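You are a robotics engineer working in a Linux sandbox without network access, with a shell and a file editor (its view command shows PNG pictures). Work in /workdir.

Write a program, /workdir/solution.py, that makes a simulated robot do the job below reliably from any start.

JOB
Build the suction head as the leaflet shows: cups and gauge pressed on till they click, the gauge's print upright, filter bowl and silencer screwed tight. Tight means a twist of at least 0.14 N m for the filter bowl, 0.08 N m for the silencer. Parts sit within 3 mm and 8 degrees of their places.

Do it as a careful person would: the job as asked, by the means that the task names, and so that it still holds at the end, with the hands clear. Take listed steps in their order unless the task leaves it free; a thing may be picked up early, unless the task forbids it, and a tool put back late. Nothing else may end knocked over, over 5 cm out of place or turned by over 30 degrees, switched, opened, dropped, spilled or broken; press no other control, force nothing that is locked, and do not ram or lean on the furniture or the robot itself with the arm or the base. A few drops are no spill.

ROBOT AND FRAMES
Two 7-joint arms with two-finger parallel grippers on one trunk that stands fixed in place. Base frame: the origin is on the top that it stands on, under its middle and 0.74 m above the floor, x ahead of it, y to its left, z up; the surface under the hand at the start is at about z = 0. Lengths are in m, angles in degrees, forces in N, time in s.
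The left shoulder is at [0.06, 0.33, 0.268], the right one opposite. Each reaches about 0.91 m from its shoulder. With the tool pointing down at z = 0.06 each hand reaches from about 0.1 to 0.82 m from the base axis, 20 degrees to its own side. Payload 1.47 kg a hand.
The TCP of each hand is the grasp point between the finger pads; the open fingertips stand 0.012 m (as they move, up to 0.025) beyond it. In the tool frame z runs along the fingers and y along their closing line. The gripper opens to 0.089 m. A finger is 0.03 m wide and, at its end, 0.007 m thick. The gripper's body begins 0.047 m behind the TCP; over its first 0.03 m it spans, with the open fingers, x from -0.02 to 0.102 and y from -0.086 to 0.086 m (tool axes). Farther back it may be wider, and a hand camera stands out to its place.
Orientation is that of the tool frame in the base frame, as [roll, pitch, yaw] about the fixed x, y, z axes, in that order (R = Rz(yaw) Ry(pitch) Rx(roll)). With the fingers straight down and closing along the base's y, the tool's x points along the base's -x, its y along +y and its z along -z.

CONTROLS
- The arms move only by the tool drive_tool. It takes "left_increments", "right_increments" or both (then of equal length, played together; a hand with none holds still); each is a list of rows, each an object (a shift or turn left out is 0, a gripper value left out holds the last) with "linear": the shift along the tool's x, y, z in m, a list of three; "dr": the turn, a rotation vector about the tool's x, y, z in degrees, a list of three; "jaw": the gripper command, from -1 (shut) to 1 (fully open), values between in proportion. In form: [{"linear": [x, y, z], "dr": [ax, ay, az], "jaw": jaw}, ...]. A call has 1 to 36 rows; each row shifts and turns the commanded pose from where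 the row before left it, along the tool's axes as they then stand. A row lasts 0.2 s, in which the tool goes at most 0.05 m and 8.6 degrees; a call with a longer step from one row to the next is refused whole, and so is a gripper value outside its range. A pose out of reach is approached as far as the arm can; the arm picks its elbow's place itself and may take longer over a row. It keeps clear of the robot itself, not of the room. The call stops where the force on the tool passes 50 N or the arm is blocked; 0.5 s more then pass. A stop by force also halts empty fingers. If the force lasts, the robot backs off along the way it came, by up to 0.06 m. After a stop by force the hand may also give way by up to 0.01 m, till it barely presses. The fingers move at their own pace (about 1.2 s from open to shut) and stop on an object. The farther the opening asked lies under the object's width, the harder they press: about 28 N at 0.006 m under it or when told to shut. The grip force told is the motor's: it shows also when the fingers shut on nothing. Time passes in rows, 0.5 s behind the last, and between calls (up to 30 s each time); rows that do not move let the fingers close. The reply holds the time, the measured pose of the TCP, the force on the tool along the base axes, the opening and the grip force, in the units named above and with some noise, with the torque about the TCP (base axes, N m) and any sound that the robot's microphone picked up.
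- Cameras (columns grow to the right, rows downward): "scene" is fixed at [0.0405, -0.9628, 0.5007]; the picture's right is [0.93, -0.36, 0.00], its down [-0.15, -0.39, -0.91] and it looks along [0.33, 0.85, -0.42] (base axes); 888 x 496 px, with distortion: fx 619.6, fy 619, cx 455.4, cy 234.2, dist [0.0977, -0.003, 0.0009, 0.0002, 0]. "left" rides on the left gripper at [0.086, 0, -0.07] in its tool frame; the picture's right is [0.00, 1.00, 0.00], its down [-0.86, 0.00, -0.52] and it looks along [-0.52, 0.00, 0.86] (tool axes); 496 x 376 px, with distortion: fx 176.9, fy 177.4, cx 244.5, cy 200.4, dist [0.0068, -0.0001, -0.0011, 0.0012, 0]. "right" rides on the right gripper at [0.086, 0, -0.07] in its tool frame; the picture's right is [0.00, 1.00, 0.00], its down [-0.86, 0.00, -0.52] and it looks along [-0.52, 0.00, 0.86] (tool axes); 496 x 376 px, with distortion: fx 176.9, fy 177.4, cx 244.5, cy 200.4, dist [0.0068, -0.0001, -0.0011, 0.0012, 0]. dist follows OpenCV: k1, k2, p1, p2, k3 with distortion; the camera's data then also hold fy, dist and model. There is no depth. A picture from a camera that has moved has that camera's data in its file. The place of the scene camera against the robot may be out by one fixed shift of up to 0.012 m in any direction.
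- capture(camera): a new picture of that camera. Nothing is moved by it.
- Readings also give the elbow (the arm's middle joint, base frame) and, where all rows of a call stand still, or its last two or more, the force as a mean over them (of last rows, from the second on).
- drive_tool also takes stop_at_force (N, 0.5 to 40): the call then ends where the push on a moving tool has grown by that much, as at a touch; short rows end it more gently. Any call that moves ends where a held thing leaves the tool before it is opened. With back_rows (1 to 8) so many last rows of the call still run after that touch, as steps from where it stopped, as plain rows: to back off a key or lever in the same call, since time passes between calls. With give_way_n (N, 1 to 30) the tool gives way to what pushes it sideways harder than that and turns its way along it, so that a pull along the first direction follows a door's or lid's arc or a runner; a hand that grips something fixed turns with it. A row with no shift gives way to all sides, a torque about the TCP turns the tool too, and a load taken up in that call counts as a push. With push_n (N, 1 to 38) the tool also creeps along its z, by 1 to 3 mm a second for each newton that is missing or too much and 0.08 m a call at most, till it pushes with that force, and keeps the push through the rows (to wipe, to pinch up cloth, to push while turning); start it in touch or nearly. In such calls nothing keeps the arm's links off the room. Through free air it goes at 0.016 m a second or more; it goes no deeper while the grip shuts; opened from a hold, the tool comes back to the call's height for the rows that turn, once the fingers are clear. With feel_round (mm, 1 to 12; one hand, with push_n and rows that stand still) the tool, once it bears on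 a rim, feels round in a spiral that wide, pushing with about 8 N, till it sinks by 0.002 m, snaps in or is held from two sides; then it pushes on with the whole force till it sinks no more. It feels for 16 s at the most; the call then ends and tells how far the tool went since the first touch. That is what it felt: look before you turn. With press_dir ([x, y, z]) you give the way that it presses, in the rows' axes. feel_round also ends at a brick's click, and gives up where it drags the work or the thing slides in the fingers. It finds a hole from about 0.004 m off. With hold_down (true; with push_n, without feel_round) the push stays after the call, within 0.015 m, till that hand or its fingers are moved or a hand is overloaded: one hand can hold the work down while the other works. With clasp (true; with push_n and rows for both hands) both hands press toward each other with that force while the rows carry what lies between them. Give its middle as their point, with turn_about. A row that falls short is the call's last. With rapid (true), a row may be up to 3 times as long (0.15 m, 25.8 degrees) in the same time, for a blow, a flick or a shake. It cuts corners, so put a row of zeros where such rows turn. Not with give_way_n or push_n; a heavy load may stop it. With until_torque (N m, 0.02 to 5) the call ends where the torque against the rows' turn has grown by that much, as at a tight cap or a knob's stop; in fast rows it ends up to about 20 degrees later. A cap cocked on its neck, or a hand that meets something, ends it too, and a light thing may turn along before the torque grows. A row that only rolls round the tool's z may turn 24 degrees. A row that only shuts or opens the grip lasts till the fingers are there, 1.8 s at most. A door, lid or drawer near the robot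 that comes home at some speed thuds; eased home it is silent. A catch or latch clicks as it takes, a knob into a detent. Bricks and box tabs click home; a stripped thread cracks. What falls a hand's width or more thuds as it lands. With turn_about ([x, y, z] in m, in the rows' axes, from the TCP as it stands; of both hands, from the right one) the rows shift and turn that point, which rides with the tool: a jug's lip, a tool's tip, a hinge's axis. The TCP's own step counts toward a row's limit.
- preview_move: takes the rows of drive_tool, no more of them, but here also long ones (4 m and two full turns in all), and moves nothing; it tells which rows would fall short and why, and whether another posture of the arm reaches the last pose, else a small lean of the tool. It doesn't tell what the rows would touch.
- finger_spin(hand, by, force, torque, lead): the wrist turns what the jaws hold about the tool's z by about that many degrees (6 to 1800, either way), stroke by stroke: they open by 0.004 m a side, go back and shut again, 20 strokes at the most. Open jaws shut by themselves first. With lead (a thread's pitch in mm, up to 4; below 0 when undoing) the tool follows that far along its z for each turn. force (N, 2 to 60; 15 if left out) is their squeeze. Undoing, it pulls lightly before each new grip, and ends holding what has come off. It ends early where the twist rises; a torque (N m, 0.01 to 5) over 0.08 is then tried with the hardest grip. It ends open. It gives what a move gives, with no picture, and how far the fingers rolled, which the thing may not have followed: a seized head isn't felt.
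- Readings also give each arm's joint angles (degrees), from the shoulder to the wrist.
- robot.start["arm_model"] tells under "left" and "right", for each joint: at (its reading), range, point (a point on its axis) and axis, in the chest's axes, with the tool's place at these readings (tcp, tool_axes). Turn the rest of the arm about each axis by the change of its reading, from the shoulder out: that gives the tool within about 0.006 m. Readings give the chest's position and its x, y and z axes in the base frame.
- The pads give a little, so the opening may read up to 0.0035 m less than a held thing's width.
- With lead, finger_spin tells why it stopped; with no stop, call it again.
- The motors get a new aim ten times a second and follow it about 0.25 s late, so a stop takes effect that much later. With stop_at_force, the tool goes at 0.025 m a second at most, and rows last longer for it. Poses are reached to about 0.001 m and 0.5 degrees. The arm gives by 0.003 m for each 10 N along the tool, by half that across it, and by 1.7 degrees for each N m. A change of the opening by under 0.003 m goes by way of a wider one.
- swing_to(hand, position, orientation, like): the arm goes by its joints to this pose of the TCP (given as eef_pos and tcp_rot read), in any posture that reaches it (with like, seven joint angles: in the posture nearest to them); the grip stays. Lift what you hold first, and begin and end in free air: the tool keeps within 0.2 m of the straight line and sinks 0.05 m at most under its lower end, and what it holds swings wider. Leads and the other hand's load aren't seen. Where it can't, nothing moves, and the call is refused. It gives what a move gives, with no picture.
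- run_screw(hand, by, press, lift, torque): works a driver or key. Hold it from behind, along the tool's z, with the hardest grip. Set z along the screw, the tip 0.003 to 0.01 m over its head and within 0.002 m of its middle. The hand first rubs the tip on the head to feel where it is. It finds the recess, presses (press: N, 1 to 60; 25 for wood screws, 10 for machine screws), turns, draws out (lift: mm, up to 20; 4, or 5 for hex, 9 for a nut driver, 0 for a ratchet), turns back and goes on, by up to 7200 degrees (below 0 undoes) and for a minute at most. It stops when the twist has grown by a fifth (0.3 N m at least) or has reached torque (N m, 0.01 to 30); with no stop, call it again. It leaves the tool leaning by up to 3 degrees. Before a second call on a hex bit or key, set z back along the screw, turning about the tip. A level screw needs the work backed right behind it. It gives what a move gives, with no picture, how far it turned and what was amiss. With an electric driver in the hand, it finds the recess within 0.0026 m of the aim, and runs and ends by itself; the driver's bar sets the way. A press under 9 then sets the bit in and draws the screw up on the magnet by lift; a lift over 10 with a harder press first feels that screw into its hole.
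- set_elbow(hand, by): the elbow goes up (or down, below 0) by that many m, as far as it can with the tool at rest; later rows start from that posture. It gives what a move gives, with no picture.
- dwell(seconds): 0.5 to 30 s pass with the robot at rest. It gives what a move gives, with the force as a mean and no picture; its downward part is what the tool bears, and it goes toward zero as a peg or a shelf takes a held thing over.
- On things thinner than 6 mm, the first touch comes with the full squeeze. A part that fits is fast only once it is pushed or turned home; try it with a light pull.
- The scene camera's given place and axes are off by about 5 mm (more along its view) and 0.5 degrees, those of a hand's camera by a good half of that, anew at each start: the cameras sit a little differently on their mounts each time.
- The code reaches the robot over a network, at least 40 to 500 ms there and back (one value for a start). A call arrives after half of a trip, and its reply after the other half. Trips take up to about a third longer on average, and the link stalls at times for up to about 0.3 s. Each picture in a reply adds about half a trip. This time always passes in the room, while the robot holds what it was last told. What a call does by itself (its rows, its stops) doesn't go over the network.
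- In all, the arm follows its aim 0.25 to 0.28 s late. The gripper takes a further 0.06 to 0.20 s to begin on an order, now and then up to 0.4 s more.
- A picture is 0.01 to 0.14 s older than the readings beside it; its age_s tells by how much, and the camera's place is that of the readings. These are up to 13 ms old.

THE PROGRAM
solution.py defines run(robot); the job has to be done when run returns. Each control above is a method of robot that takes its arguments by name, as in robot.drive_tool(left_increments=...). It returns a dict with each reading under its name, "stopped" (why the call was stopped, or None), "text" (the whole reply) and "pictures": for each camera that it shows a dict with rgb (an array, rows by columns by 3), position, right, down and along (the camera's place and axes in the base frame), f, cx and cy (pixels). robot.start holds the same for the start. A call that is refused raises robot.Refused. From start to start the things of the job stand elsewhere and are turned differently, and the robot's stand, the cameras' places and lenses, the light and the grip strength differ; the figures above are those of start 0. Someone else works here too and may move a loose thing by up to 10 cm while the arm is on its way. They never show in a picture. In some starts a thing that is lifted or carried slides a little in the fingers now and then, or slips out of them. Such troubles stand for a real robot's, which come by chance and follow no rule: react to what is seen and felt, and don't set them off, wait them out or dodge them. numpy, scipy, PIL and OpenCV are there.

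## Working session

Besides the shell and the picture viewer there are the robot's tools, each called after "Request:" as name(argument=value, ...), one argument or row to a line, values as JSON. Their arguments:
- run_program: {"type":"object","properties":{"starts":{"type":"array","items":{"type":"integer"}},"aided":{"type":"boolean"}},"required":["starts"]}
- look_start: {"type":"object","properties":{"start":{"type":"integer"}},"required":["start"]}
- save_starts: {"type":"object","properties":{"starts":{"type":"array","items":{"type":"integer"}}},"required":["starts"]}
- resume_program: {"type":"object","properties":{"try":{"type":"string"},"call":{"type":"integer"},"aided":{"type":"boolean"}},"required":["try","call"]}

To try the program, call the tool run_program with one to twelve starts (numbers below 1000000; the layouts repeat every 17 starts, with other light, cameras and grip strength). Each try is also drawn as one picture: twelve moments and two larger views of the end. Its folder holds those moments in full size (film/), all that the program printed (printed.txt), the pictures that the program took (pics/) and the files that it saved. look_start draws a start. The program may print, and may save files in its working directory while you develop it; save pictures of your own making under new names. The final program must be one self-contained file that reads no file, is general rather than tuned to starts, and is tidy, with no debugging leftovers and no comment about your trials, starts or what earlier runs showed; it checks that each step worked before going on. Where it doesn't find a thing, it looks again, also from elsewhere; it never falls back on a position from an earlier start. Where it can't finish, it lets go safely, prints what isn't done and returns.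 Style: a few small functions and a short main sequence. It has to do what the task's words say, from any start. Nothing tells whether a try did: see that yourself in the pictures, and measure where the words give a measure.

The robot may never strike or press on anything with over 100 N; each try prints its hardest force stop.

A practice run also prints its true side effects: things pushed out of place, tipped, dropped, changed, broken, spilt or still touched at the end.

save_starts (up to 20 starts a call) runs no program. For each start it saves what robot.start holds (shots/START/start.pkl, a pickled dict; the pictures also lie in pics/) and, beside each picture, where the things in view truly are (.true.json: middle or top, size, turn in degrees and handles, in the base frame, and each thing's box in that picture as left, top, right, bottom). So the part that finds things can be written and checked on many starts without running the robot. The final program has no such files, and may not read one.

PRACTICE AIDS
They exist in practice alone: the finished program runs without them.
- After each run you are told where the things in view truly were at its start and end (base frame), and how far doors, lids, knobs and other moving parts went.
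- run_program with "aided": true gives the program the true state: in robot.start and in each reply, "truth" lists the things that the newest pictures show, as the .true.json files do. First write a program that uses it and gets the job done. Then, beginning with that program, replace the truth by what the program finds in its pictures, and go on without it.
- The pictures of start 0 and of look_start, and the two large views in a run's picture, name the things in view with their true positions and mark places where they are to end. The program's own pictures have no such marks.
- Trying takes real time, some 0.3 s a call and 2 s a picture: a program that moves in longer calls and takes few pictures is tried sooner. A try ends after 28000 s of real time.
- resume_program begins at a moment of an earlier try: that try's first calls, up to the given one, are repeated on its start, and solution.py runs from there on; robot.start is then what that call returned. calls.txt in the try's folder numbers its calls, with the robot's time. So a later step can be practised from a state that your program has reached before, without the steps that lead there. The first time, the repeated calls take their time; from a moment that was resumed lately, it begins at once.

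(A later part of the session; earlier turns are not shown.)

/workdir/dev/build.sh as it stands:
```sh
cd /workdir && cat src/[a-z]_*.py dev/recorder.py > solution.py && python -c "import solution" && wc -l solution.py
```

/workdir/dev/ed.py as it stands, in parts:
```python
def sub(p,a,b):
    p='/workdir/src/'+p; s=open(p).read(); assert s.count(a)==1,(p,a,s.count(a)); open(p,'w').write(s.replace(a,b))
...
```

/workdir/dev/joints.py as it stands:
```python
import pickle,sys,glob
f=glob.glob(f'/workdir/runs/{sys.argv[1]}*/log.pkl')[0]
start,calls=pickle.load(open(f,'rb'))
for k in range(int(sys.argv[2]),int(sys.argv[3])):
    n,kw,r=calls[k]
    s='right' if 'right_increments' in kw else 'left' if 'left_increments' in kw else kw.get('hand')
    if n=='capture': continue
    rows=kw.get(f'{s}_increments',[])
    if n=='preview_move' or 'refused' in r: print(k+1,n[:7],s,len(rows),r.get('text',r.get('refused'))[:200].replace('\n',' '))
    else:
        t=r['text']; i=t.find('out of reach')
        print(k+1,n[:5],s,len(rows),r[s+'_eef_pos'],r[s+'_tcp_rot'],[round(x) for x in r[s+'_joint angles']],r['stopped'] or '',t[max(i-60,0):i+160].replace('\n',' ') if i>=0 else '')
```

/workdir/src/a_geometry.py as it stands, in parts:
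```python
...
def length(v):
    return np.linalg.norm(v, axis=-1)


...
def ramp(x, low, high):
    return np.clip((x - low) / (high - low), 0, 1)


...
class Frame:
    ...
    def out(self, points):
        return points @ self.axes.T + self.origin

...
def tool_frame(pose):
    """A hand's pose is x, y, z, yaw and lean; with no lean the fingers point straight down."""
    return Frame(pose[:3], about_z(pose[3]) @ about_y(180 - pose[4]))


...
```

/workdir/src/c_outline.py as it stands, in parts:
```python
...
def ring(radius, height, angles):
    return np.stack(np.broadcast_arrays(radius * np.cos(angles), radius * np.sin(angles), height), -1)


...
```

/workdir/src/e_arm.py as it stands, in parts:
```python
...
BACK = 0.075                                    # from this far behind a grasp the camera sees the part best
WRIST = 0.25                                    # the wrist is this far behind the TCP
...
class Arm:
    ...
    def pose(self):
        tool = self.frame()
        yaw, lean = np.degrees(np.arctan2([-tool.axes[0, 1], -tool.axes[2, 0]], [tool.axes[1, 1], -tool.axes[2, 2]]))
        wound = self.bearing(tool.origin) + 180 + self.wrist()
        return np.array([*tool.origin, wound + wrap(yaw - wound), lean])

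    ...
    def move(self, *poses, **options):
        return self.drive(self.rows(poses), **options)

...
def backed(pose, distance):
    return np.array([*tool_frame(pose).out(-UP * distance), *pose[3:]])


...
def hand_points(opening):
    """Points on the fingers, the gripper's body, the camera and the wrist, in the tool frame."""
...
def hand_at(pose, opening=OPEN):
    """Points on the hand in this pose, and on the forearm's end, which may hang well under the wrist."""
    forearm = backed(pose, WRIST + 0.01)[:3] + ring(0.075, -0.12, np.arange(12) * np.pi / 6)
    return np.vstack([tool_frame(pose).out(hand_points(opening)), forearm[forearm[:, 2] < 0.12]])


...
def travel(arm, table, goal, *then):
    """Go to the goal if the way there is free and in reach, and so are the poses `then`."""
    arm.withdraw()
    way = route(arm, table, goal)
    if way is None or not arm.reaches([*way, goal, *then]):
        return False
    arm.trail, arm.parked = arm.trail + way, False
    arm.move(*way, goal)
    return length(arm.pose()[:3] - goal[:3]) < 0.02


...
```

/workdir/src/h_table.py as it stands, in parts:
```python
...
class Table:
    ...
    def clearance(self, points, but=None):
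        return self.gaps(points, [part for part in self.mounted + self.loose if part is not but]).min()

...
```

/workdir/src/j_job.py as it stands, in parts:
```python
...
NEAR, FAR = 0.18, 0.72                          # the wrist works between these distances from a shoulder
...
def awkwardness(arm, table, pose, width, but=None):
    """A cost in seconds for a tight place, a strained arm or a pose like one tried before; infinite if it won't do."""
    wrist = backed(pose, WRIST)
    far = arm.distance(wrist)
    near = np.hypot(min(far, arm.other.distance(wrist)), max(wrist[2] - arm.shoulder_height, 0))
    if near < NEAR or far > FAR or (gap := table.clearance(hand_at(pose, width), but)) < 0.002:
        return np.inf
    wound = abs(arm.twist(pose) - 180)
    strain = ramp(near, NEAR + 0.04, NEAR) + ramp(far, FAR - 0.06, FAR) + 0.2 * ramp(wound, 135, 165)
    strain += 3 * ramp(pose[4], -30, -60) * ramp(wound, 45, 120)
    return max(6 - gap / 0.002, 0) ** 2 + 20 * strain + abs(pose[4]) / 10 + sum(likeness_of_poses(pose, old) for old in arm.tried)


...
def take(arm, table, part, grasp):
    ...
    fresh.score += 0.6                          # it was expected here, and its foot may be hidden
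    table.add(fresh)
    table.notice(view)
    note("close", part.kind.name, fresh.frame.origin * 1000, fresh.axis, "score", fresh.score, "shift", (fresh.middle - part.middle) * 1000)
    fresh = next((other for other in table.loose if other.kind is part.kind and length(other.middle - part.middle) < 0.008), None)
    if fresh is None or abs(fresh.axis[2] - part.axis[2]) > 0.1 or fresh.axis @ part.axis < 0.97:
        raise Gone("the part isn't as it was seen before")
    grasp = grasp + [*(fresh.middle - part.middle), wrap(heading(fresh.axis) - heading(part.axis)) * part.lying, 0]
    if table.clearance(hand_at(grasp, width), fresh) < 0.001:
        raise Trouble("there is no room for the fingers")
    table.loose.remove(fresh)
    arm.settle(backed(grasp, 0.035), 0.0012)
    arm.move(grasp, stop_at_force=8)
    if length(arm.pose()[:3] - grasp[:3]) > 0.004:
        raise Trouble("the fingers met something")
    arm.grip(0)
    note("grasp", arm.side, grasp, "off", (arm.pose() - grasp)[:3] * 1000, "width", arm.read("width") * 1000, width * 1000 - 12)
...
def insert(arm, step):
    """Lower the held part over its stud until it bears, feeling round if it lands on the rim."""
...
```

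```bash
cd /workdir && awk '$1>=321 && $1<=395' runs/021_start3/notes.txt | cut -c1-200 | grep -v search; python dev/joints.py 021_start3 321 338 | cut -c1-260;  python dev/joints.py 021_start3 376 388 | cut -c1-260
```

```text
321 572s STEP filter element [82.0, 28.0, 44.5]
321 572s plan left [250.77, 377.91, 16.65] [0.0, 0.0, 1.0] 11.3 of [np.float64(11.3), np.float64(33.7)]
325 581s close filter element [250.86, 377.71, 0.0] [0.0, 0.0, 1.0] score 2.37 shift [0.091, -0.205, 0.0]
328 585s STOPPED None True
328 585s TROUBLE the fingers met something
330 586s plan left [250.7, 377.84, 16.65] [0.0, 0.0, 1.0] 11.3 of [np.float64(11.3), np.float64(33.7)]
334 593s close filter element [250.74, 377.62, 0.0] [0.0, 0.0, 1.0] score 3.19 shift [0.048, -0.218, 0.0]
336 596s STOPPED None True
336 596s TROUBLE the fingers met something
338 598s plan left [250.38, 377.74, 16.65] [0.0, 0.0, 1.0] 11.5 of [np.float64(11.5), np.float64(33.7)]
342 604s close filter element [250.2, 377.94, 0.0] [0.0, 0.0, 1.0] score 2.97 shift [-0.174, 0.2, 0.0]
344 607s STOPPED None True
344 607s TROUBLE the fingers met something
346 608s plan left [250.27, 377.89, 16.65] [0.0, 0.0, 1.0] 11.5 of [np.float64(11.5), np.float64(33.7)]
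350 618s close filter element [250.89, 378.17, 0.0] [0.0, 0.0, 1.0] score 2.71 shift [0.614, 0.277, 0.0]
352 622s STOPPED None True
352 622s TROUBLE the fingers met something
354 623s plan left [250.78, 377.8, 16.65] [0.0, 0.0, 1.0] 11.3 of [np.float64(11.3), np.float64(33.7)]
358 630s close filter element [250.83, 378.34, 0.0] [0.0, 0.0, 1.0] score 3.03 shift [0.05, 0.544, 0.0]
360 633s STOPPED None True
360 633s TROUBLE the fingers met something
362 635s plan left [250.64, 378.05, 16.65] [0.0, 0.0, 1.0] 12.9 of [np.float64(12.9), np.float64(33.7)]
366 641s close filter element [250.56, 378.07, 0.0] [0.0, 0.0, 1.0] score 2.91 shift [-0.078, 0.027, 0.0]
368 645s STOPPED None True
368 645s TROUBLE the fingers met something
370 646s plan left [250.39, 378.08, 16.65] [0.0, 0.0, 1.0] 20.9 of [np.float64(20.9), np.float64(33.7)]
374 652s close filter element [250.44, 378.15, 0.0] [0.0, 0.0, 1.0] score 2.67 shift [0.049, 0.074, 0.0]
376 657s STOPPED None True
376 657s TROUBLE the fingers met something
378 658s plan left [250.46, 378.04, 16.65] [0.0, 0.0, 1.0] 20.9 of [np.float64(20.9), np.float64(33.7)]
382 666s close filter element [251.01, 378.33, 0.0] [0.0, 0.0, 1.0] score 2.93 shift [0.546, 0.291, 0.0]
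385 672s grasp left [0.251, 0.378, 0.038, 254.157, 0.0] off [0.292, 0.568, 0.8] width 23.5 23.0
391 682s at 7.2  [0.2, -0.3, 0.2]
392 684s at 7.5  [-0.6, 2.6, 4.3]
393 686s at -0.68  [0.0, 0.8, 0.5]
395 689s STEP filter bowl [82.0, 28.0, 35.0]
395 689s plan left [261.06, 120.46, 26.0] [0.0, 0.0, 1.0] 0.0 of [np.float64(0.0), np.float64(0.0)]
322 preview left 24 every row is in reach
323 drive left 27 [0.2501, 0.3777, 0.1157] [-179.9, 0.2, -15.6] [-39, -61, 32, 176, 30, 65, -52]  
324 drive left 1 [0.2501, 0.3777, 0.1152] [180.0, 0.2, -15.6] [-39, -61, 32, 176, 30, 64, -52]  
326 drive left 1 [0.252, 0.3769, 0.0739] [179.8, 0.2, -16.2] [-28, -48, 23, 180, 23, 48, -45]  
327 drive left 1 [0.2512, 0.3779, 0.0726] [-179.8, -0.3, -15.7] [-28, -48, 23, 181, 24, 47, -44]  
328 drive left 1 [0.2511, 0.3779, 0.0725] [-179.7, -0.3, -15.7] [-28, -48, 23, 181, 24, 47, -44]  6.9, -44.5] left_elbow: [-0.0945, 0.2248, 0.5001] left hand out of reach, approached as far as the arm can: row 1 (row 1: the arm would meet the robot's body; sho
329 drive left 3 [0.2502, 0.3773, 0.1744] [-179.8, -0.3, -15.7] [-33, -64, 18, 169, 16, 74, -45]  
331 preview left 15 every row is in reach
332 drive left 13 [0.2492, 0.3774, 0.1135] [179.6, -0.1, -76.1] [-18, -55, 6, 177, 5, 58, -94]  
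333 drive left 1 [0.2495, 0.3774, 0.1138] [179.8, -0.1, -76.1] [-18, -55, 6, 177, 5, 58, -94]  
335 drive left 1 [0.2507, 0.3782, 0.0725] [179.6, -0.1, -76.1] [-25, -46, 17, 181, 17, 46, -101]  
336 drive left 1 [0.2503, 0.3781, 0.0696] [179.8, -0.1, -76.1] [-28, -46, 22, 181, 22, 46, -104]  .9, -104.4] left_elbow: [-0.0889, 0.2283, 0.5037] left hand out of reach, approached as far as the arm can: row 1 (row 1: the arm would meet the robot's body; sho
337 drive left 3 [0.2497, 0.3781, 0.1737] [-179.7, 0.1, -76.0] [-31, -63, 16, 169, 15, 73, -104]  
377 drive left 4 [0.2589, 0.3784, 0.176] [-180.0, 0.1, 179.2] [-18, -58, 4, 168, 4, 70, 162]  
379 preview left 22 every row is in reach
380 drive left 20 [0.2498, 0.3778, 0.1118] [-179.9, 0.1, 74.0] [2, -57, -21, 177, -20, 60, 75]  
381 drive left 1 [0.2496, 0.378, 0.1122] [180.0, 0.0, 74.1] [2, -57, -21, 177, -20, 60, 75]  
383 drive left 1 [0.251, 0.3785, 0.0721] [180.0, 0.0, 74.0] [0, -48, -23, 181, -24, 47, 75]  
384 drive left 1 [0.2514, 0.3788, 0.0389] [180.0, 0.0, 74.1] [10, -38, -42, 181, -42, 38, 85]  
385 drive left 1 [0.2513, 0.3789, 0.0388] [180.0, 0.0, 74.1] [10, -38, -41, 181, -42, 38, 85]  
386 drive left 4 [0.2505, 0.3785, 0.1753] [180.0, 0.0, 74.1] [15, -66, -26, 168, -24, 77, 83]  
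387 preview left 18 every row is in reach
388 drive left 16 [0.4011, -0.0513, 0.1079] [-179.9, 0.2, 86.4] [48, 16, 0, 117, 0, 46, 134]  
```

```bash
cd /workdir && awk '$1>=563' runs/021_start13/notes.txt | cut -c1-200 | grep -v search; python dev/joints.py 021_start13 570 590 | cut -c1-260; python - <<'E'
import pickle
start,calls=pickle.load(open('runs/021_start3/log.pkl','rb'))
print(calls[327][2]['text'][-700:])
start,calls=pickle.load(open('runs/021_start13/log.pkl','rb'))
print(calls[577][2]['text'][-700:])
E
```

```text
563 1249s STEP gauge [70.0, -35.0, 34.5]
563 1249s plan left [401.24, -217.43, 15.1] [0.0, 0.0, 1.0] 8.9 of [np.float64(8.9), np.float64(8.7)]
567 1256s close gauge [401.49, -218.89, 0.0] [0.0, 0.0, 1.0] score 2.81 shift [0.25, -1.46, 0.0]
570 1264s grasp left [0.401, -0.219, 0.034, 16.937, 0.0] off [-0.49, -0.91, -1.5] width 39.7 39.0
577 1282s dial 0.0
578 1284s STOPPED None True
578 1284s at 14.7  [0.0, 0.1, -0.4]
579 1286s STOPPED None True
579 1286s at 14.7  [0.4, -0.1, 0.1]
580 1298s STOPPED None True
580 1298s at 14.7  [0.6, -0.8, -0.8]
581 1300s TROUBLE the part doesn't go over its stud
585 1309s aside [0.145, 0.056, 0.032, 227.3, 0.1] tilt 0 bottom -0.017
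588 1312s plan left [144.22, 55.4, 15.1] [0.0, 0.0, 1.0] 15.8 of [np.float64(15.8), np.float64(8.5)]
592 1322s close gauge [144.28, 55.27, 0.0] [0.0, 0.0, 1.0] score 2.87 shift [0.06, -0.132, 0.0]
595 1330s grasp left [0.138, 0.059, 0.034, 152.051, 0.0] off [0.603, -0.948, 0.1] width 39.7 39.0
602 1339s dial 0.0
603 1342s at -0.198 snap [0.6, -2.4, -3.4]
603 1342s at -0.198 snap [0.6, -2.4, -3.4]
603 1342s at -0.198 snap [0.6, -2.4, -3.4]
604 1342s dial 1.0
571 drive left 4 [0.4011, -0.2188, 0.1738] [179.9, 0.1, -163.3] [27, 49, 52, 70, -38, 78, -86]  
572 preview left 33 every row is in reach
573 drive left 36 [0.3255, -0.0683, 0.1751] [179.8, 0.2, 21.2] [22, 6, 34, 120, -4, 55, 80]  
574 drive left 22 [0.2848, 0.0104, 0.0943] [-179.9, 0.2, 121.8] [14, -3, 41, 144, 3, 38, 174]  
575 drive left 1 [0.2842, 0.0117, 0.0814] [-179.8, 0.1, 121.8] [14, 0, 41, 145, 1, 36, 176]  
576 drive left 1 [0.2848, 0.0113, 0.0819] [179.9, 0.0, 121.8] [8, 0, 47, 144, 0, 36, 176]  
578 drive left 4 [0.2848, 0.0113, 0.0817] [179.9, 0.0, 121.8] [8, 0, 47, 144, 0, 36, 176]  35.8, 176.5] left_elbow: [0.0882, 0.2891, 0.5627] left hand out of reach, approached as far as the arm can: row 1 (row 1: joint 7 at its end (1 is at the shoulder); shor
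579 drive left 5 [0.2848, 0.0113, 0.0817] [179.9, 0.0, 121.8] [8, 0, 47, 144, 0, 36, 176]  35.8, 176.5] left_elbow: [0.0882, 0.2891, 0.5627] left hand out of reach, approached as far as the arm can: row 1 (row 1: joint 7 at its end (1 is at the shoulder); shor
580 drive left 5 [0.2848, 0.0113, 0.0817] [179.9, 0.0, 121.8] [8, 0, 47, 144, 0, 36, 176]  35.8, 176.5] left_elbow: [0.0882, 0.2891, 0.5627] left hand out of reach, approached as far as the arm can: row 1, 2, 3, 4, 5 (row 1: joint 7 at its end (1 is at the sho
581 drive left 4 [0.2844, 0.0113, 0.0871] [179.9, -0.1, 121.8] [-12, -3, 67, 144, 4, 37, 174]  
582 drive left 3 [0.2856, 0.0114, 0.1748] [179.9, 0.0, 121.8] [-4, -20, 56, 138, 20, 56, 160]  
583 preview left 17 every row is in reach
584 drive left 17 [0.1451, 0.0558, 0.0534] [-180.0, 0.1, 47.1] [27, -20, 52, 164, 31, 32, 98]  
585 drive left 4 [0.1448, 0.0555, 0.0325] [-179.9, 0.1, 47.3] [23, -14, 56, 165, 28, 26, 100] stopped in row 4 (left hand): the force on the tool changed by as much as was asked; the commanded pose now lies on the row's line, as far along as the tool got 
586 drive left 1 [0.1448, 0.0555, 0.0325] [-179.9, 0.1, 47.3] [23, -14, 57, 165, 28, 26, 101]  
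587 drive left 4 [0.1442, 0.0558, 0.1744] [179.9, 0.2, 47.3] [32, -43, 38, 155, 28, 64, 96]  
589 preview left 17 every row is in reach
590 drive left 17 [0.1378, 0.0582, 0.1106] [-179.8, 0.3, -28.3] [46, -30, 31, 162, 21, 46, 30]  
oint angles: [-28.2, -48.3, 23.3, 181.1, 23.7, 46.9, -44.5]
left_elbow: [-0.0945, 0.2248, 0.5001]
left hand out of reach, approached as far as the arm can: row 1 (row 1: the arm would meet the robot's body; short by 0.035 m and 0.0 degrees)
right_eef_pos: [0.1561, -0.6952, 0.352]
right_tcp_rot: [179.8, -0.2, 165.0]
right_contact_force: [-0.5, 0.7, 0.4]
right_ft_torque: [0.0, 0.0, -0.01]
right_width: 0.0343
right_grip_force: 0.0
right_joint angles: [-73.6, -19.2, -1.3, 115.8, -0.5, 83.6, 120.2]
right_elbow: [0.0446, -0.2838, 0.5646]
left joints allow a turn about the tool's z of: [130.0, 0.0]
chest position: [-0.0, 0.0001, 0.268]
chest axes: [[1.0, 0.0, 0.0], [0.0, 1.0, 0.0], [0.0, 0.0, 1.0]]
0.0882, 0.2891, 0.5627]
left hand out of reach, approached as far as the arm can: row 1 (row 1: joint 7 at its end (1 is at the shoulder); short by 0.005 m and 0.0 degrees)
right_eef_pos: [0.1562, -0.6963, 0.3484]
right_tcp_rot: [-179.9, 0.1, -105.2]
right_contact_force: [0.8, -0.1, 0.3]
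right_ft_torque: [-0.05, 0.02, 0.03]
right_width: 0.0347
right_grip_force: 0.2
right_joint angles: [-75.2, -19.1, -0.1, 116.4, 0.1, 82.8, 29.9]
right_elbow: [0.0503, -0.2866, 0.5615]
left joints allow a turn about the tool's z of: [350.0, 0.0]
chest position: [0.0001, -0.0, 0.2679]
chest axes: [[1.0, 0.0, 0.0], [0.0, 1.0, 0.0], [0.0, 0.0, 1.0]]
hardest press of base, trunk or arm so far: 53 N
stops so far: 1
```

```bash
cd /workdir && cp -r src src_v4 && cd dev && python - <<'E'
from ed import *
sub('e_arm.py','''    forearm = backed(pose, WRIST + 0.01)[:3] + ring(0.075, -0.12, np.arange(12) * np.pi / 6)
    return np.vstack([tool_frame(pose).out(hand_points(opening)), forearm[forearm[:, 2] < 0.12]])
''','''    forearm = backed(pose, WRIST + 0.01)[:3] + ring(np.resize([0.12, 0.05, 0.12, 0.085], 48), -0.12, np.arange(48) * np.pi / 24)
    return np.vstack([tool_frame(pose).out(hand_points(opening)), forearm[forearm[:, 2] < 0.12]])


def hand_into(pose, opening):
    """Points that the hand passes on its last stretch to this pose, which runs along the fingers."""
    return np.vstack([hand_at(backed(pose, back), opening) for back in np.linspace(0, BACK, 4 if abs(pose[4]) > 5 else 1)])
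''')
sub('e_arm.py','''    arm.move(*way, goal)
    return length(arm.pose()[:3] - goal[:3]) < 0.02
''','''    return not arm.move(*way, goal) and length(arm.pose()[:3] - goal[:3]) < 0.02
''')
sub('j_job.py','(gap := table.clearance(hand_at(pose, width), but))','(gap := table.clearance(hand_into(pose, width), but))')
sub('j_job.py','table.clearance(hand_at(grasp, width), fresh)','table.clearance(hand_into(grasp, width), fresh)')
sub('j_job.py','''    strain = ramp(near, NEAR + 0.04, NEAR) + ramp(far, FAR - 0.06, FAR) + 0.2 * ramp(wound, 135, 165)
''','''    strain = 5 * ramp(near, NEAR + 0.035, NEAR) + ramp(far, FAR - 0.06, FAR) + np.interp(wound, [135, 165, 175], [0, 0.2, 3])
''')
E
cd .. && sh dev/build.sh && cat dev/brief.py; grep -n "note(" src/*.py | wc -l; python - <<'E'
import pickle,numpy as np,time,sys
sys.path.insert(0,'/workdir/dev')
E
```

```text
1247 solution.py
import sys,re,glob
ab={"the part can't be mounted as it is held":'regrasp','the part slipped out of the fingers':'SLIP',"the fingers didn't get the part":'MISS',"the part isn't as it was seen before":'CHANGED',"no hand can get at the part":'NOHAND','the fingers met something':'MET',"there is no room for the fingers":'NOROOM'}
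for f in sorted(glob.glob(f'/workdir/runs/{sys.argv[1]}*/notes.txt')):
    out=[];n=0;step=''
    for l in open(f):
        k,t,rest=l.strip().split(' ',2)
        if rest.startswith('search'): n+=1; continue
        if n>1: out.append(f'search*{n}')
        n=0; item=None
        if rest.startswith('STEP'): step=f'\n  {k} {rest[5:].split(" [")[0]}:'; continue
        if rest.startswith('TROUBLE'): item=ab.get(rest[8:],rest[8:])+'@'+k
        elif rest.startswith('aside'): item='aside'+re.search(r'tilt (\d+)',rest).group(1)+'/%.0f'%float(rest.split()[-1])
        elif rest.startswith('plan') and not ', 1.0] ' in rest: item='lie%.0f'%(__import__('math').degrees(__import__('math').acos(float(re.findall(r'\[.*?\]',rest)[1].split(',')[2][:-1]))))
        elif rest.startswith('STOPPED'): item=('REACH' if rest.endswith('True') else 'LEFT' if 'left the tool' in rest else 'FORCE' if 'limit' in rest else rest[:80])+'@'+k
        elif rest.startswith(('TWIST','REFUSED','TIGHT','LOOSE')) or rest.startswith('HEARD') and 'thud' not in rest: item=rest[:90]
        elif rest.startswith('dial') and abs(float(rest[5:]))>=2: item=rest
        elif rest.startswith('spun') and ('rose' not in rest and float(rest.split()[1])>1100 or 'rose' in rest and not 850<float(rest.split()[1])<1150): item=rest[:40]
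        if item: out+=[step]*bool(step)+[item]; step=''
    print(f.split('/')[3],' '.join(out+[f'search*{n}']*(n>1)))
14
```

Request:
run_program(
  starts=[2000,2001,2002,2003,2004,2005,2006,2007,2008],
)

```text
start 2000: the program ran to its end; ended at 870 s after 399 calls; force stops 0; side effects: none; picture: runs/022_start2000/film.png
truly, at the start (base frame, m): long spacer sleeve middle [0.344, 0.097, 0.019], turned -103.0 degrees; long spacer sleeve middle [0.362, 0.408, 0.019], turned 21.0 degrees; short spacer sleeve middle [0.181, 0.279, 0.012], turned 164.0 degrees; short spacer sleeve middle [0.572, 0.303, 0.012], turned -24.0 degrees; long spacer sleeve middle [0.514, 0.05, 0.019], turned -95.0 degrees; long spacer sleeve middle [0.155, 0.081, 0.019], turned 26.0 degrees; filter element middle [0.185, 0.154, 0.017], turned 43.0 degrees; large suction cup middle [0.43, -0.278, 0.015], turned 146.0 degrees; large suction cup middle [0.202, -0.305, 0.015], turned -172.0 degrees; large suction cup middle [0.504, -0.034, 0.015], turned -5.0 degrees; large suction cup middle [0.481, -0.401, 0.015], turned -156.0 degrees; small suction cup middle [0.507, -0.476, 0.015], turned -53.0 degrees; small suction cup middle [0.23, -0.167, 0.015], turned -154.0 degrees; filter bowl middle [0.41, 0.259, 0.026], turned -86.0 degrees; silencer middle [0.446, -0.033, 0.023], turned -120.0 degrees; vacuum gauge middle [0.508, -0.168, 0.015], turned 167.0 degrees
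truly, at the end (base frame, m): long spacer sleeve middle [0.405, -0.082, 0.053], turned -82.0 degrees; short spacer sleeve middle [0.405, -0.014, 0.046], turned 177.0 degrees; short spacer sleeve middle [0.335, -0.015, 0.046], turned -81.0 degrees; long spacer sleeve middle [0.335, -0.082, 0.053], turned -152.0 degrees; filter element middle [0.398, -0.152, 0.061], turned -20.0 degrees; large suction cup middle [0.335, 0.052, 0.087], turned -108.0 degrees; large suction cup middle [0.405, 0.052, 0.087], turned -102.0 degrees; large suction cup middle [0.335, -0.082, 0.087], turned 33.0 degrees; large suction cup middle [0.405, -0.082, 0.087], turned -66.0 degrees; small suction cup middle [0.405, -0.015, 0.073], turned -97.0 degrees; silencer middle [0.338, -0.198, 0.057], turned -116.0 degrees
The suction head is built.

start 2001: the program ran to its end; ended at 948 s after 425 calls; force stops 0; side effects: none; picture: runs/022_start2001/film.png
truly, at the start (base frame, m): long spacer sleeve middle [0.248, 0.066, 0.019], turned -39.0 degrees; long spacer sleeve middle [0.291, -0.079, 0.019], turned -90.0 degrees; short spacer sleeve middle [0.496, 0.239, 0.012], turned -67.0 degrees; short spacer sleeve middle [0.545, 0.247, 0.012], turned 105.0 degrees; long spacer sleeve middle [0.357, 0.221, 0.019], turned -153.0 degrees; long spacer sleeve middle [0.376, 0.173, 0.019], turned -163.0 degrees; filter element middle [0.486, 0.074, 0.017], turned -167.0 degrees; large suction cup middle [0.347, -0.403, 0.015], turned -173.0 degrees; large suction cup middle [0.119, -0.45, 0.015], turned -72.0 degrees; large suction cup middle [0.21, -0.123, 0.015], turned -115.0 degrees; large suction cup middle [0.429, -0.318, 0.015], turned -170.0 degrees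; small suction cup middle [0.476, -0.161, 0.015], turned 14.0 degrees; small suction cup middle [0.164, -0.271, 0.015], turned -79.0 degrees; filter bowl middle [0.256, 0.332, 0.026], turned -60.0 degrees; silencer middle [0.213, -0.434, 0.023], turned 109.0 degrees; vacuum gauge middle [0.34, -0.305, 0.015], turned -159.0 degrees
truly, at the end (base frame, m): long spacer sleeve middle [0.335, 0.052, 0.053], turned -15.0 degrees; long spacer sleeve middle [0.335, -0.082, 0.053], turned -46.0 degrees; short spacer sleeve middle [0.405, -0.015, 0.046], turned -148.0 degrees; short spacer sleeve middle [0.335, -0.015, 0.046], turned 66.0 degrees; long spacer sleeve middle [0.405, 0.052, 0.053], turned -172.0 degrees; long spacer sleeve middle [0.405, -0.082, 0.053], turned -156.0 degrees; filter element middle [0.398, -0.152, 0.061], turned 148.0 degrees; large suction cup middle [0.335, -0.082, 0.087], turned -72.0 degrees; large suction cup middle [0.405, -0.082, 0.087], turned -62.0 degrees; large suction cup middle [0.405, 0.052, 0.087], turned -83.0 degrees; large suction cup middle [0.335, 0.052, 0.087], turned -146.0 degrees; small suction cup middle [0.335, -0.015, 0.073], turned 43.0 degrees; small suction cup middle [0.405, -0.015, 0.073], turned -44.0 degrees; filter bowl middle [0.398, -0.152, 0.061], turned 59.0 degrees; silencer middle [0.338, -0.198, 0.057], turned -146.0 degrees; vacuum gauge middle [0.335, -0.14, 0.049], turned -90.0 degrees
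The suction head is built.

start 2002: the program ran to its end; ended at 871 s after 372 calls; force stops 0; side effects: none; picture: runs/022_start2002/film.png
truly, at the start (base frame, m): long spacer sleeve middle [0.321, 0.526, 0.019], turned 43.0 degrees; long spacer sleeve middle [0.347, 0.265, 0.019], turned -81.0 degrees; short spacer sleeve middle [0.41, 0.39, 0.012], turned -167.0 degrees; short spacer sleeve middle [0.213, 0.404, 0.012], turned 146.0 degrees; long spacer sleeve middle [0.224, 0.139, 0.019], turned -14.0 degrees; filter element middle [0.418, 0.044, 0.017], turned -56.0 degrees; large suction cup middle [0.299, -0.231, 0.015], turned 70.0 degrees; large suction cup middle [0.356, -0.101, 0.015], turned -147.0 degrees; large suction cup middle [0.053, -0.085, 0.015], turned -170.0 degrees; large suction cup middle [0.464, -0.284, 0.015], turned -8.0 degrees; small suction cup middle [0.191, 0.078, 0.015], turned -103.0 degrees; small suction cup middle [0.432, -0.38, 0.015], turned 92.0 degrees; filter bowl middle [0.281, 0.376, 0.026], turned -13.0 degrees; silencer middle [0.277, -0.132, 0.023], turned 1.0 degrees; vacuum gauge middle [0.402, -0.219, 0.015], turned -15.0 degrees; leaflet middle [0.566, 0.071, 0.133], turned -92.0 degrees
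truly, at the end (base frame, m): long spacer sleeve middle [0.355, 0.069, 0.053], turned 43.0 degrees; long spacer sleeve middle [0.285, 0.202, 0.053], turned -112.0 degrees; short spacer sleeve middle [0.355, 0.135, 0.046], turned 101.0 degrees; short spacer sleeve middle [0.285, 0.135, 0.046], turned 94.0 degrees; long spacer sleeve middle [0.355, 0.202, 0.053], turned -2.0 degrees; long spacer sleeve middle [0.285, 0.067, 0.053], turned -95.0 degrees; filter element middle [0.349, -0.002, 0.061], turned -39.0 degrees; large suction cup middle [0.285, 0.202, 0.087], turned -170.0 degrees; large suction cup middle [0.355, 0.068, 0.087], turned -146.0 degrees; large suction cup middle [0.355, 0.202, 0.087], turned 175.0 degrees; large suction cup middle [0.285, 0.068, 0.087], turned 106.0 degrees; small suction cup middle [0.355, 0.135, 0.073], turned -105.0 degrees; small suction cup middle [0.285, 0.135, 0.073], turned -107.0 degrees; filter bowl middle [0.348, -0.002, 0.061], turned 91.0 degrees; silencer middle [0.288, -0.048, 0.057], turned 22.0 degrees; vacuum gauge middle [0.285, 0.01, 0.049], turned -89.0 degrees
The suction head is built.

start 2003: the program ran to its end; ended at 871 s after 401 calls; force stops 0; side effects: none; picture: runs/022_start2003/film.png
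truly, at the start (base frame, m): long spacer sleeve middle [0.197, 0.345, 0.019], turned 116.0 degrees; long spacer sleeve middle [0.346, 0.256, 0.019], turned 45.0 degrees; short spacer sleeve middle [0.327, 0.351, 0.012], turned -115.0 degrees; short spacer sleeve middle [0.472, 0.087, 0.012], turned 38.0 degrees; long spacer sleeve middle [0.372, 0.33, 0.019], turned -11.0 degrees; long spacer sleeve middle [0.499, 0.269, 0.019], turned -66.0 degrees; filter element middle [0.286, 0.26, 0.017], turned 33.0 degrees; large suction cup middle [0.256, 0.095, 0.015], turned -18.0 degrees; large suction cup middle [0.178, -0.035, 0.015], turned -1.0 degrees; large suction cup middle [0.231, -0.35, 0.015], turned -146.0 degrees; large suction cup middle [0.48, -0.126, 0.015], turned 33.0 degrees; small suction cup middle [0.205, -0.124, 0.015], turned 53.0 degrees; small suction cup middle [0.388, -0.247, 0.015], turned -118.0 degrees; filter bowl middle [0.43, 0.206, 0.026], turned -1.0 degrees; silencer middle [0.21, -0.27, 0.023], turned -120.0 degrees; vacuum gauge middle [0.449, -0.194, 0.015], turned 67.0 degrees
truly, at the end (base frame, m): long spacer sleeve middle [0.405, 0.153, 0.053], turned -160.0 degrees; long spacer sleeve middle [0.335, 0.153, 0.053], turned 12.0 degrees; short spacer sleeve middle [0.335, 0.085, 0.046], turned -117.0 degrees; short spacer sleeve middle [0.405, 0.085, 0.046], turned 56.0 degrees; long spacer sleeve middle [0.405, 0.018, 0.053], turned -100.0 degrees; long spacer sleeve middle [0.335, 0.018, 0.053], turned -125.0 degrees; filter element middle [0.399, -0.052, 0.061], turned -44.0 degrees; large suction cup middle [0.405, 0.152, 0.087], turned -10.0 degrees; large suction cup middle [0.335, 0.152, 0.087], turned 9.0 degrees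; large suction cup middle [0.335, 0.018, 0.087], turned -75.0 degrees; large suction cup middle [0.405, 0.018, 0.087], turned 53.0 degrees; small suction cup middle [0.405, 0.085, 0.073], turned 105.0 degrees; small suction cup middle [0.335, 0.085, 0.073], turned -84.0 degrees; filter bowl middle [0.398, -0.052, 0.061], turned -167.0 degrees; silencer middle [0.338, -0.098, 0.057], turned -71.0 degrees; vacuum gauge middle [0.335, -0.04, 0.049], turned -89.0 degrees
The suction head is built.

start 2004: the program ran to its end; ended at 870 s after 401 calls; force stops 0; side effects: none; picture: runs/022_start2004/film.png
truly, at the start (base frame, m): long spacer sleeve middle [0.332, 0.438, 0.019], turned 38.0 degrees; long spacer sleeve middle [0.43, 0.235, 0.019], turned 120.0 degrees; short spacer sleeve middle [0.43, 0.331, 0.012], turned -109.0 degrees; short spacer sleeve middle [0.246, 0.353, 0.012], turned -62.0 degrees; long spacer sleeve middle [0.3, 0.079, 0.019], turned 97.0 degrees; long spacer sleeve middle [0.192, 0.308, 0.019], turned 176.0 degrees; filter element middle [0.315, 0.276, 0.017], turned -66.0 degrees; large suction cup middle [0.492, -0.108, 0.015], turned -128.0 degrees; large suction cup middle [0.259, -0.048, 0.015], turned 160.0 degrees; large suction cup middle [0.417, -0.274, 0.015], turned -20.0 degrees; large suction cup middle [0.171, -0.105, 0.015], turned -135.0 degrees; small suction cup middle [0.344, -0.199, 0.015], turned -20.0 degrees; small suction cup middle [0.265, -0.413, 0.015], turned 156.0 degrees; filter bowl middle [0.499, 0.329, 0.026], turned 38.0 degrees; silencer middle [0.53, -0.367, 0.023], turned 164.0 degrees; vacuum gauge middle [0.621, -0.299, 0.015], turned 38.0 degrees
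truly, at the end (base frame, m): long spacer sleeve middle [0.335, 0.152, 0.053], turned -19.0 degrees; long spacer sleeve middle [0.334, 0.018, 0.053], turned 87.0 degrees; short spacer sleeve middle [0.335, 0.085, 0.046], turned 134.0 degrees; short spacer sleeve middle [0.405, 0.085, 0.046], turned -40.0 degrees; long spacer sleeve middle [0.405, 0.018, 0.053], turned 94.0 degrees; long spacer sleeve middle [0.405, 0.152, 0.053], turned 142.0 degrees; filter element middle [0.397, -0.052, 0.061], turned -67.0 degrees; large suction cup middle [0.335, 0.018, 0.087], turned -89.0 degrees; large suction cup middle [0.335, 0.152, 0.087], turned -165.0 degrees; large suction cup middle [0.405, 0.018, 0.087], turned 30.0 degrees; large suction cup middle [0.405, 0.152, 0.087], turned -84.0 degrees; small suction cup middle [0.405, 0.085, 0.073], turned 23.0 degrees; small suction cup middle [0.335, 0.085, 0.073], turned 8.0 degrees; filter bowl middle [0.398, -0.052, 0.061], turned -145.0 degrees; silencer middle [0.338, -0.098, 0.057], turned -106.0 degrees; vacuum gauge middle [0.335, -0.04, 0.049], turned -90.0 degrees
The suction head is built.

start 2005: the program ran to its end; ended at 998 s after 422 calls; force stops 0; side effects: none; picture: runs/022_start2005/film.png
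truly, at the start (base frame, m): long spacer sleeve middle [0.503, 0.324, 0.019], turned -76.0 degrees; long spacer sleeve middle [0.212, 0.432, 0.019], turned 70.0 degrees; short spacer sleeve middle [0.492, 0.421, 0.012], turned -55.0 degrees; short spacer sleeve middle [0.333, 0.385, 0.012], turned -155.0 degrees; long spacer sleeve middle [0.206, 0.389, 0.019], turned 69.0 degrees; long spacer sleeve middle [0.438, 0.314, 0.019], turned 111.0 degrees; filter element middle [0.392, 0.206, 0.017], turned -52.0 degrees; large suction cup middle [0.266, -0.042, 0.015], turned -26.0 degrees; large suction cup middle [0.256, -0.161, 0.015], turned -18.0 degrees; large suction cup middle [0.589, -0.327, 0.015], turned 86.0 degrees; large suction cup middle [0.242, -0.284, 0.015], turned 45.0 degrees; small suction cup middle [0.517, -0.087, 0.015], turned 87.0 degrees; small suction cup middle [0.271, -0.358, 0.015], turned 6.0 degrees; filter bowl middle [0.588, 0.337, 0.026], turned -103.0 degrees; silencer middle [0.518, 0.126, 0.023], turned 8.0 degrees; vacuum gauge middle [0.145, -0.004, 0.015], turned 52.0 degrees
truly, at the end (base frame, m): long spacer sleeve middle [0.335, 0.019, 0.053], turned -64.0 degrees; long spacer sleeve middle [0.405, 0.152, 0.053], turned -27.0 degrees; short spacer sleeve middle [0.335, 0.085, 0.046], turned -48.0 degrees; short spacer sleeve middle [0.405, 0.086, 0.046], turned 115.0 degrees; long spacer sleeve middle [0.335, 0.152, 0.053], turned 56.0 degrees; long spacer sleeve middle [0.404, 0.018, 0.053], turned 109.0 degrees; filter element middle [0.398, -0.052, 0.061], turned -97.0 degrees; large suction cup middle [0.405, 0.018, 0.087], turned -49.0 degrees; large suction cup middle [0.405, 0.152, 0.087], turned -34.0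 degrees; large suction cup middle [0.335, 0.018, 0.087], turned -162.0 degrees; large suction cup middle [0.335, 0.152, 0.087], turned 151.0 degrees; small suction cup middle [0.405, 0.085, 0.073], turned 64.0 degrees; small suction cup middle [0.335, 0.085, 0.073], turned 146.0 degrees; filter bowl middle [0.398, -0.052, 0.061], turned -32.0 degrees; silencer middle [0.338, -0.098, 0.057], turned 20.0 degrees; vacuum gauge middle [0.335, -0.04, 0.049], turned -89.0 degrees
The suction head is built.

start 2006: the program ran to its end; ended at 948 s after 445 calls; force stops 0; side effects: none; picture: runs/022_start2006/film.png
truly, at the start (base frame, m): long spacer sleeve middle [0.234, 0.383, 0.019], turned 68.0 degrees; long spacer sleeve middle [0.466, 0.215, 0.019], turned -138.0 degrees; short spacer sleeve middle [0.184, 0.297, 0.012], turned 101.0 degrees; short spacer sleeve middle [0.235, 0.101, 0.012], turned 17.0 degrees; long spacer sleeve middle [0.358, 0.281, 0.019], turned -35.0 degrees; long spacer sleeve middle [0.299, -0.002, 0.019], turned 129.0 degrees; filter element middle [0.483, 0.276, 0.017], turned 138.0 degrees; large suction cup middle [0.287, -0.316, 0.015], turned -86.0 degrees; large suction cup middle [0.496, -0.157, 0.015], turned -52.0 degrees; large suction cup middle [0.274, -0.071, 0.015], turned -24.0 degrees; large suction cup middle [0.249, -0.232, 0.015], turned -40.0 degrees; small suction cup middle [0.345, -0.322, 0.015], turned 99.0 degrees; small suction cup middle [0.35, -0.439, 0.015], turned 74.0 degrees; filter bowl middle [0.5, -0.065, 0.026], turned -110.0 degrees; silencer middle [0.318, -0.513, 0.023], turned -50.0 degrees; vacuum gauge middle [0.434, -0.238, 0.015], turned -1.0 degrees
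truly, at the end (base frame, m): long spacer sleeve middle [0.405, -0.082, 0.053], turned 45.0 degrees; long spacer sleeve middle [0.405, 0.053, 0.053], turned -114.0 degrees; short spacer sleeve middle [0.335, -0.015, 0.046], turned 42.0 degrees; short spacer sleeve middle [0.405, -0.014, 0.046], turned 21.0 degrees; long spacer sleeve middle [0.335, -0.081, 0.053], turned -70.0 degrees; long spacer sleeve middle [0.334, 0.052, 0.053], turned 114.0 degrees; filter element middle [0.398, -0.152, 0.061], turned 171.0 degrees; large suction cup middle [0.335, 0.052, 0.087], turned 25.0 degrees; large suction cup middle [0.335, -0.082, 0.087], turned -62.0 degrees; large suction cup middle [0.405, -0.082, 0.087], turned -24.0 degrees; large suction cup middle [0.405, 0.052, 0.087], turned 27.0 degrees; small suction cup middle [0.405, -0.015, 0.073], turned 96.0 degrees; small suction cup middle [0.335, -0.015, 0.073], turned 145.0 degrees; filter bowl middle [0.398, -0.152, 0.061], turned 73.0 degrees; silencer middle [0.338, -0.198, 0.057], turned -34.0 degrees; vacuum gauge middle [0.335, -0.14, 0.049], turned -90.0 degrees
The suction head is built.

start 2007: the program ran to its end; ended at 883 s after 409 calls; force stops 0; side effects: none; picture: runs/022_start2007/film.png
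truly, at the start (base frame, m): long spacer sleeve middle [0.321, 0.472, 0.019], turned -87.0 degrees; long spacer sleeve middle [0.522, 0.005, 0.019], turned 177.0 degrees; short spacer sleeve middle [0.165, 0.425, 0.012], turned 158.0 degrees; short spacer sleeve middle [0.197, -0.022, 0.012], turned 4.0 degrees; long spacer sleeve middle [0.406, 0.426, 0.019], turned 159.0 degrees; long spacer sleeve middle [0.223, 0.142, 0.019], turned 132.0 degrees; filter element middle [0.487, 0.083, 0.017], turned 135.0 degrees; large suction cup middle [0.518, -0.256, 0.015], turned -118.0 degrees; large suction cup middle [0.204, -0.091, 0.015], turned 89.0 degrees; large suction cup middle [0.477, -0.131, 0.015], turned 93.0 degrees; large suction cup middle [0.197, -0.44, 0.015], turned -178.0 degrees; small suction cup middle [0.406, -0.275, 0.015], turned 136.0 degrees; small suction cup middle [0.454, -0.4, 0.015], turned -19.0 degrees; filter bowl middle [0.331, 0.226, 0.026], turned -179.0 degrees; silencer middle [0.455, 0.007, 0.023], turned 14.0 degrees; vacuum gauge middle [0.383, -0.436, 0.015], turned -160.0 degrees
truly, at the end (base frame, m): long spacer sleeve middle [0.335, 0.018, 0.053], turned 133.0 degrees; short spacer sleeve middle [0.335, 0.086, 0.046], turned 78.0 degrees; long spacer sleeve middle [0.406, 0.018, 0.053], turned 156.0 degrees; long spacer sleeve middle [0.405, 0.153, 0.053], turned 124.0 degrees; filter element middle [0.398, -0.051, 0.061], turned 130.0 degrees; large suction cup middle [0.405, 0.152, 0.087], turned 114.0 degrees; large suction cup middle [0.405, 0.018, 0.087], turned 97.0 degrees; filter bowl middle [0.398, -0.052, 0.061], turned 22.0 degrees; silencer middle [0.338, -0.098, 0.057], turned 28.0 degrees; round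 die middle [0.145, -0.925, 0.017], turned -81.0 degrees
The suction head is built.

start 2008: the program ran to its end; ended at 778 s after 382 calls; force stops 0; side effects: none; picture: runs/022_start2008/film.png
truly, at the start (base frame, m): long spacer sleeve middle [0.391, -0.082, 0.019], turned -94.0 degrees; long spacer sleeve middle [0.483, -0.022, 0.019], turned 153.0 degrees; short spacer sleeve middle [0.276, -0.046, 0.012], turned 51.0 degrees; short spacer sleeve middle [0.158, -0.018, 0.012], turned 9.0 degrees; long spacer sleeve middle [0.348, 0.045, 0.019], turned -10.0 degrees; long spacer sleeve middle [0.417, -0.01, 0.019], turned -43.0 degrees; filter element middle [0.104, 0.033, 0.017], turned 24.0 degrees; large suction cup middle [0.154, -0.521, 0.015], turned 134.0 degrees; large suction cup middle [0.481, -0.638, 0.015], turned -153.0 degrees; large suction cup middle [0.228, -0.569, 0.015], turned 40.0 degrees; large suction cup middle [0.507, -0.395, 0.015], turned -29.0 degrees; small suction cup middle [0.28, -0.319, 0.015], turned -96.0 degrees; small suction cup middle [0.442, -0.754, 0.015], turned 112.0 degrees; filter bowl middle [0.457, -0.259, 0.026], turned 160.0 degrees; silencer middle [0.407, -0.448, 0.023], turned -116.0 degrees; vacuum gauge middle [0.208, -0.28, 0.015], turned 153.0 degrees
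truly, at the end (base frame, m): long spacer sleeve middle [0.405, -0.148, 0.053], turned -119.0 degrees; long spacer sleeve middle [0.335, -0.282, 0.053], turned 172.0 degrees; short spacer sleeve middle [0.335, -0.215, 0.046], turned -10.0 degrees; short spacer sleeve middle [0.405, -0.215, 0.046], turned -90.0 degrees; long spacer sleeve middle [0.335, -0.148, 0.053], turned 3.0 degrees; long spacer sleeve middle [0.405, -0.282, 0.053], turned -62.0 degrees; filter element middle [0.397, -0.352, 0.061], turned -139.0 degrees; large suction cup middle [0.335, -0.282, 0.087], turned -127.0 degrees; large suction cup middle [0.405, -0.282, 0.087], turned -48.0 degrees; large suction cup middle [0.405, -0.148, 0.087], turned -162.0 degrees; large suction cup middle [0.335, -0.148, 0.087], turned -31.0 degrees; small suction cup middle [0.405, -0.215, 0.073], turned -66.0 degrees; small suction cup middle [0.335, -0.215, 0.073], turned -87.0 degrees; vacuum gauge middle [0.335, -0.34, 0.049], turned -89.0 degrees
The suction head is built.
```

```bash
cd /workdir && python dev/brief.py 022 | cut -c1-250; ls runs/022_start2000/film; for r in runs/022_*; do python - "$r" <<'E'
import pickle,sys,re
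start,calls=pickle.load(open(sys.argv[1]+'/log.pkl','rb'))
t=[c[2].get('text','') for c in calls]
print(sys.argv[1],'leant',[i+1 for i,x in enumerate(t) if 'leant' in x],'snaps',sum(c[2].get('heard','').count('snap') for c in calls if c[2].get('heard')), 'other', [(i+1,c[2]['heard']) for i,c in enumerate(calls) if c[2].get('heard') not in (None,'snap')])
E
done
```

```text
022_start2000 
  62 short sleeve: regrasp@71 aside0/0 
  225 large cup: regrasp@233 aside0/0 
  326 filter bowl: TIGHT [0.44, 0.31] 
  350 silencer: TIGHT [0.1, 0.24, 0.17] 
  376 gauge: dial 2.0
022_start2001 search*2 
  163 small cup: regrasp@172 aside0/0 
  252 large cup: regrasp@259 aside0/-0 
  320 filter bowl: regrasp@330 aside0/-0 TIGHT [0.99] 
  362 silencer: regrasp@373 aside0/1 TIGHT [0.29, 0.34]
022_start2002 
  62 short sleeve: regrasp@72 aside0/-0 
  112 long sleeve: regrasp@119 aside0/0 
  297 filter bowl: TIGHT [0.55, 0.42] 
  325 silencer: TIGHT [0.36, 0.29]
022_start2003 
  97 long sleeve: regrasp@104 aside0/-0 
  264 large cup: regrasp@272 aside0/-0 
  308 filter bowl: TIGHT [0.41, 0.21, 0.27] 
  333 silencer: regrasp@342 aside0/0 TIGHT [0.02, 0.06, 0.03, 0.03, 0.1, 0.07, 0.11, 0.07, 0.1, 0.07, 0.3]
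022_start2004 
  62 short sleeve: regrasp@70 aside0/-0 
  114 long sleeve: regrasp@121 aside0/-0 
  208 small cup: LEFT@221 SLIP@222 lie80 regrasp@230 aside0/0 
  328 filter bowl: TIGHT [0.45, 0.39] 
  353 silencer: TIGHT [0.15, 0.21, 0.27]
022_start2005 
  100 long sleeve: regrasp@109 aside0/-0 regrasp@124 aside0/-0 
  238 large cup: regrasp@246 aside0/-0 
  342 filter bowl: TIGHT [0.62, 0.54] 
  370 silencer: TIGHT [0.32, 0.25]
022_start2006 
  82 short sleeve: regrasp@91 aside0/-0 
  132 long sleeve: CHANGED@136 
  160 long sleeve: regrasp@168 aside0/-0 
  335 filter bowl: TIGHT [0.74] 
  362 silencer: LOOSE [0.01, 0.02, 0.0, -0.04, 0.02, -0.01, -0.01, 0.0, -0.01, -0.01, 0.01, -0.02, 0.02, 0 TIGHT [0.21, 0.19, 0.24] 
  410 gauge: regrasp@417 aside0/-0
022_start2007 
  79 short sleeve: regrasp@89 aside0/3 
  216 large cup: regrasp@225 aside0/-0 
  324 filter bowl: TIGHT [0.72] 
  345 silencer: LOOSE [-0.01, 0.01, 0.01, 0.0, 0.04, 0.03, -0.05, 0.01, 0.07, 0.01, 0.07, 0.1, 0.08, 0.11, TIGHT [0.08, 0.38]
022_start2008 
  183 large cup: MISS@191 lie71 regrasp@200 aside0/-0 
  294 filter bowl: TIGHT [0.63, 0.57] 
  319 silencer: TIGHT [0.04, 0.06, 0.11, 0.1, 0.13, 0.11, 0.24] 
  348 gauge: regrasp@355 aside0/-0
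00_0s.png
01_27s.png
02_54s.png
03_97s.png
04_155s.png
05_201s.png
06_251s.png
07_314s.png
08_390s.png
09_541s.png
10_707s.png
11_870s.png
runs/022_start2000 leant [] snaps 7 other []
runs/022_start2001 leant [] snaps 7 other []
runs/022_start2002 leant [] snaps 7 other []
runs/022_start2003 leant [] snaps 7 other []
runs/022_start2004 leant [] snaps 7 other [(221, 'thud')]
runs/022_start2005 leant [] snaps 7 other []
runs/022_start2006 leant [] snaps 7 other []
runs/022_start2007 leant [] snaps 7 other []
runs/022_start2008 leant [] snaps 7 other []
```

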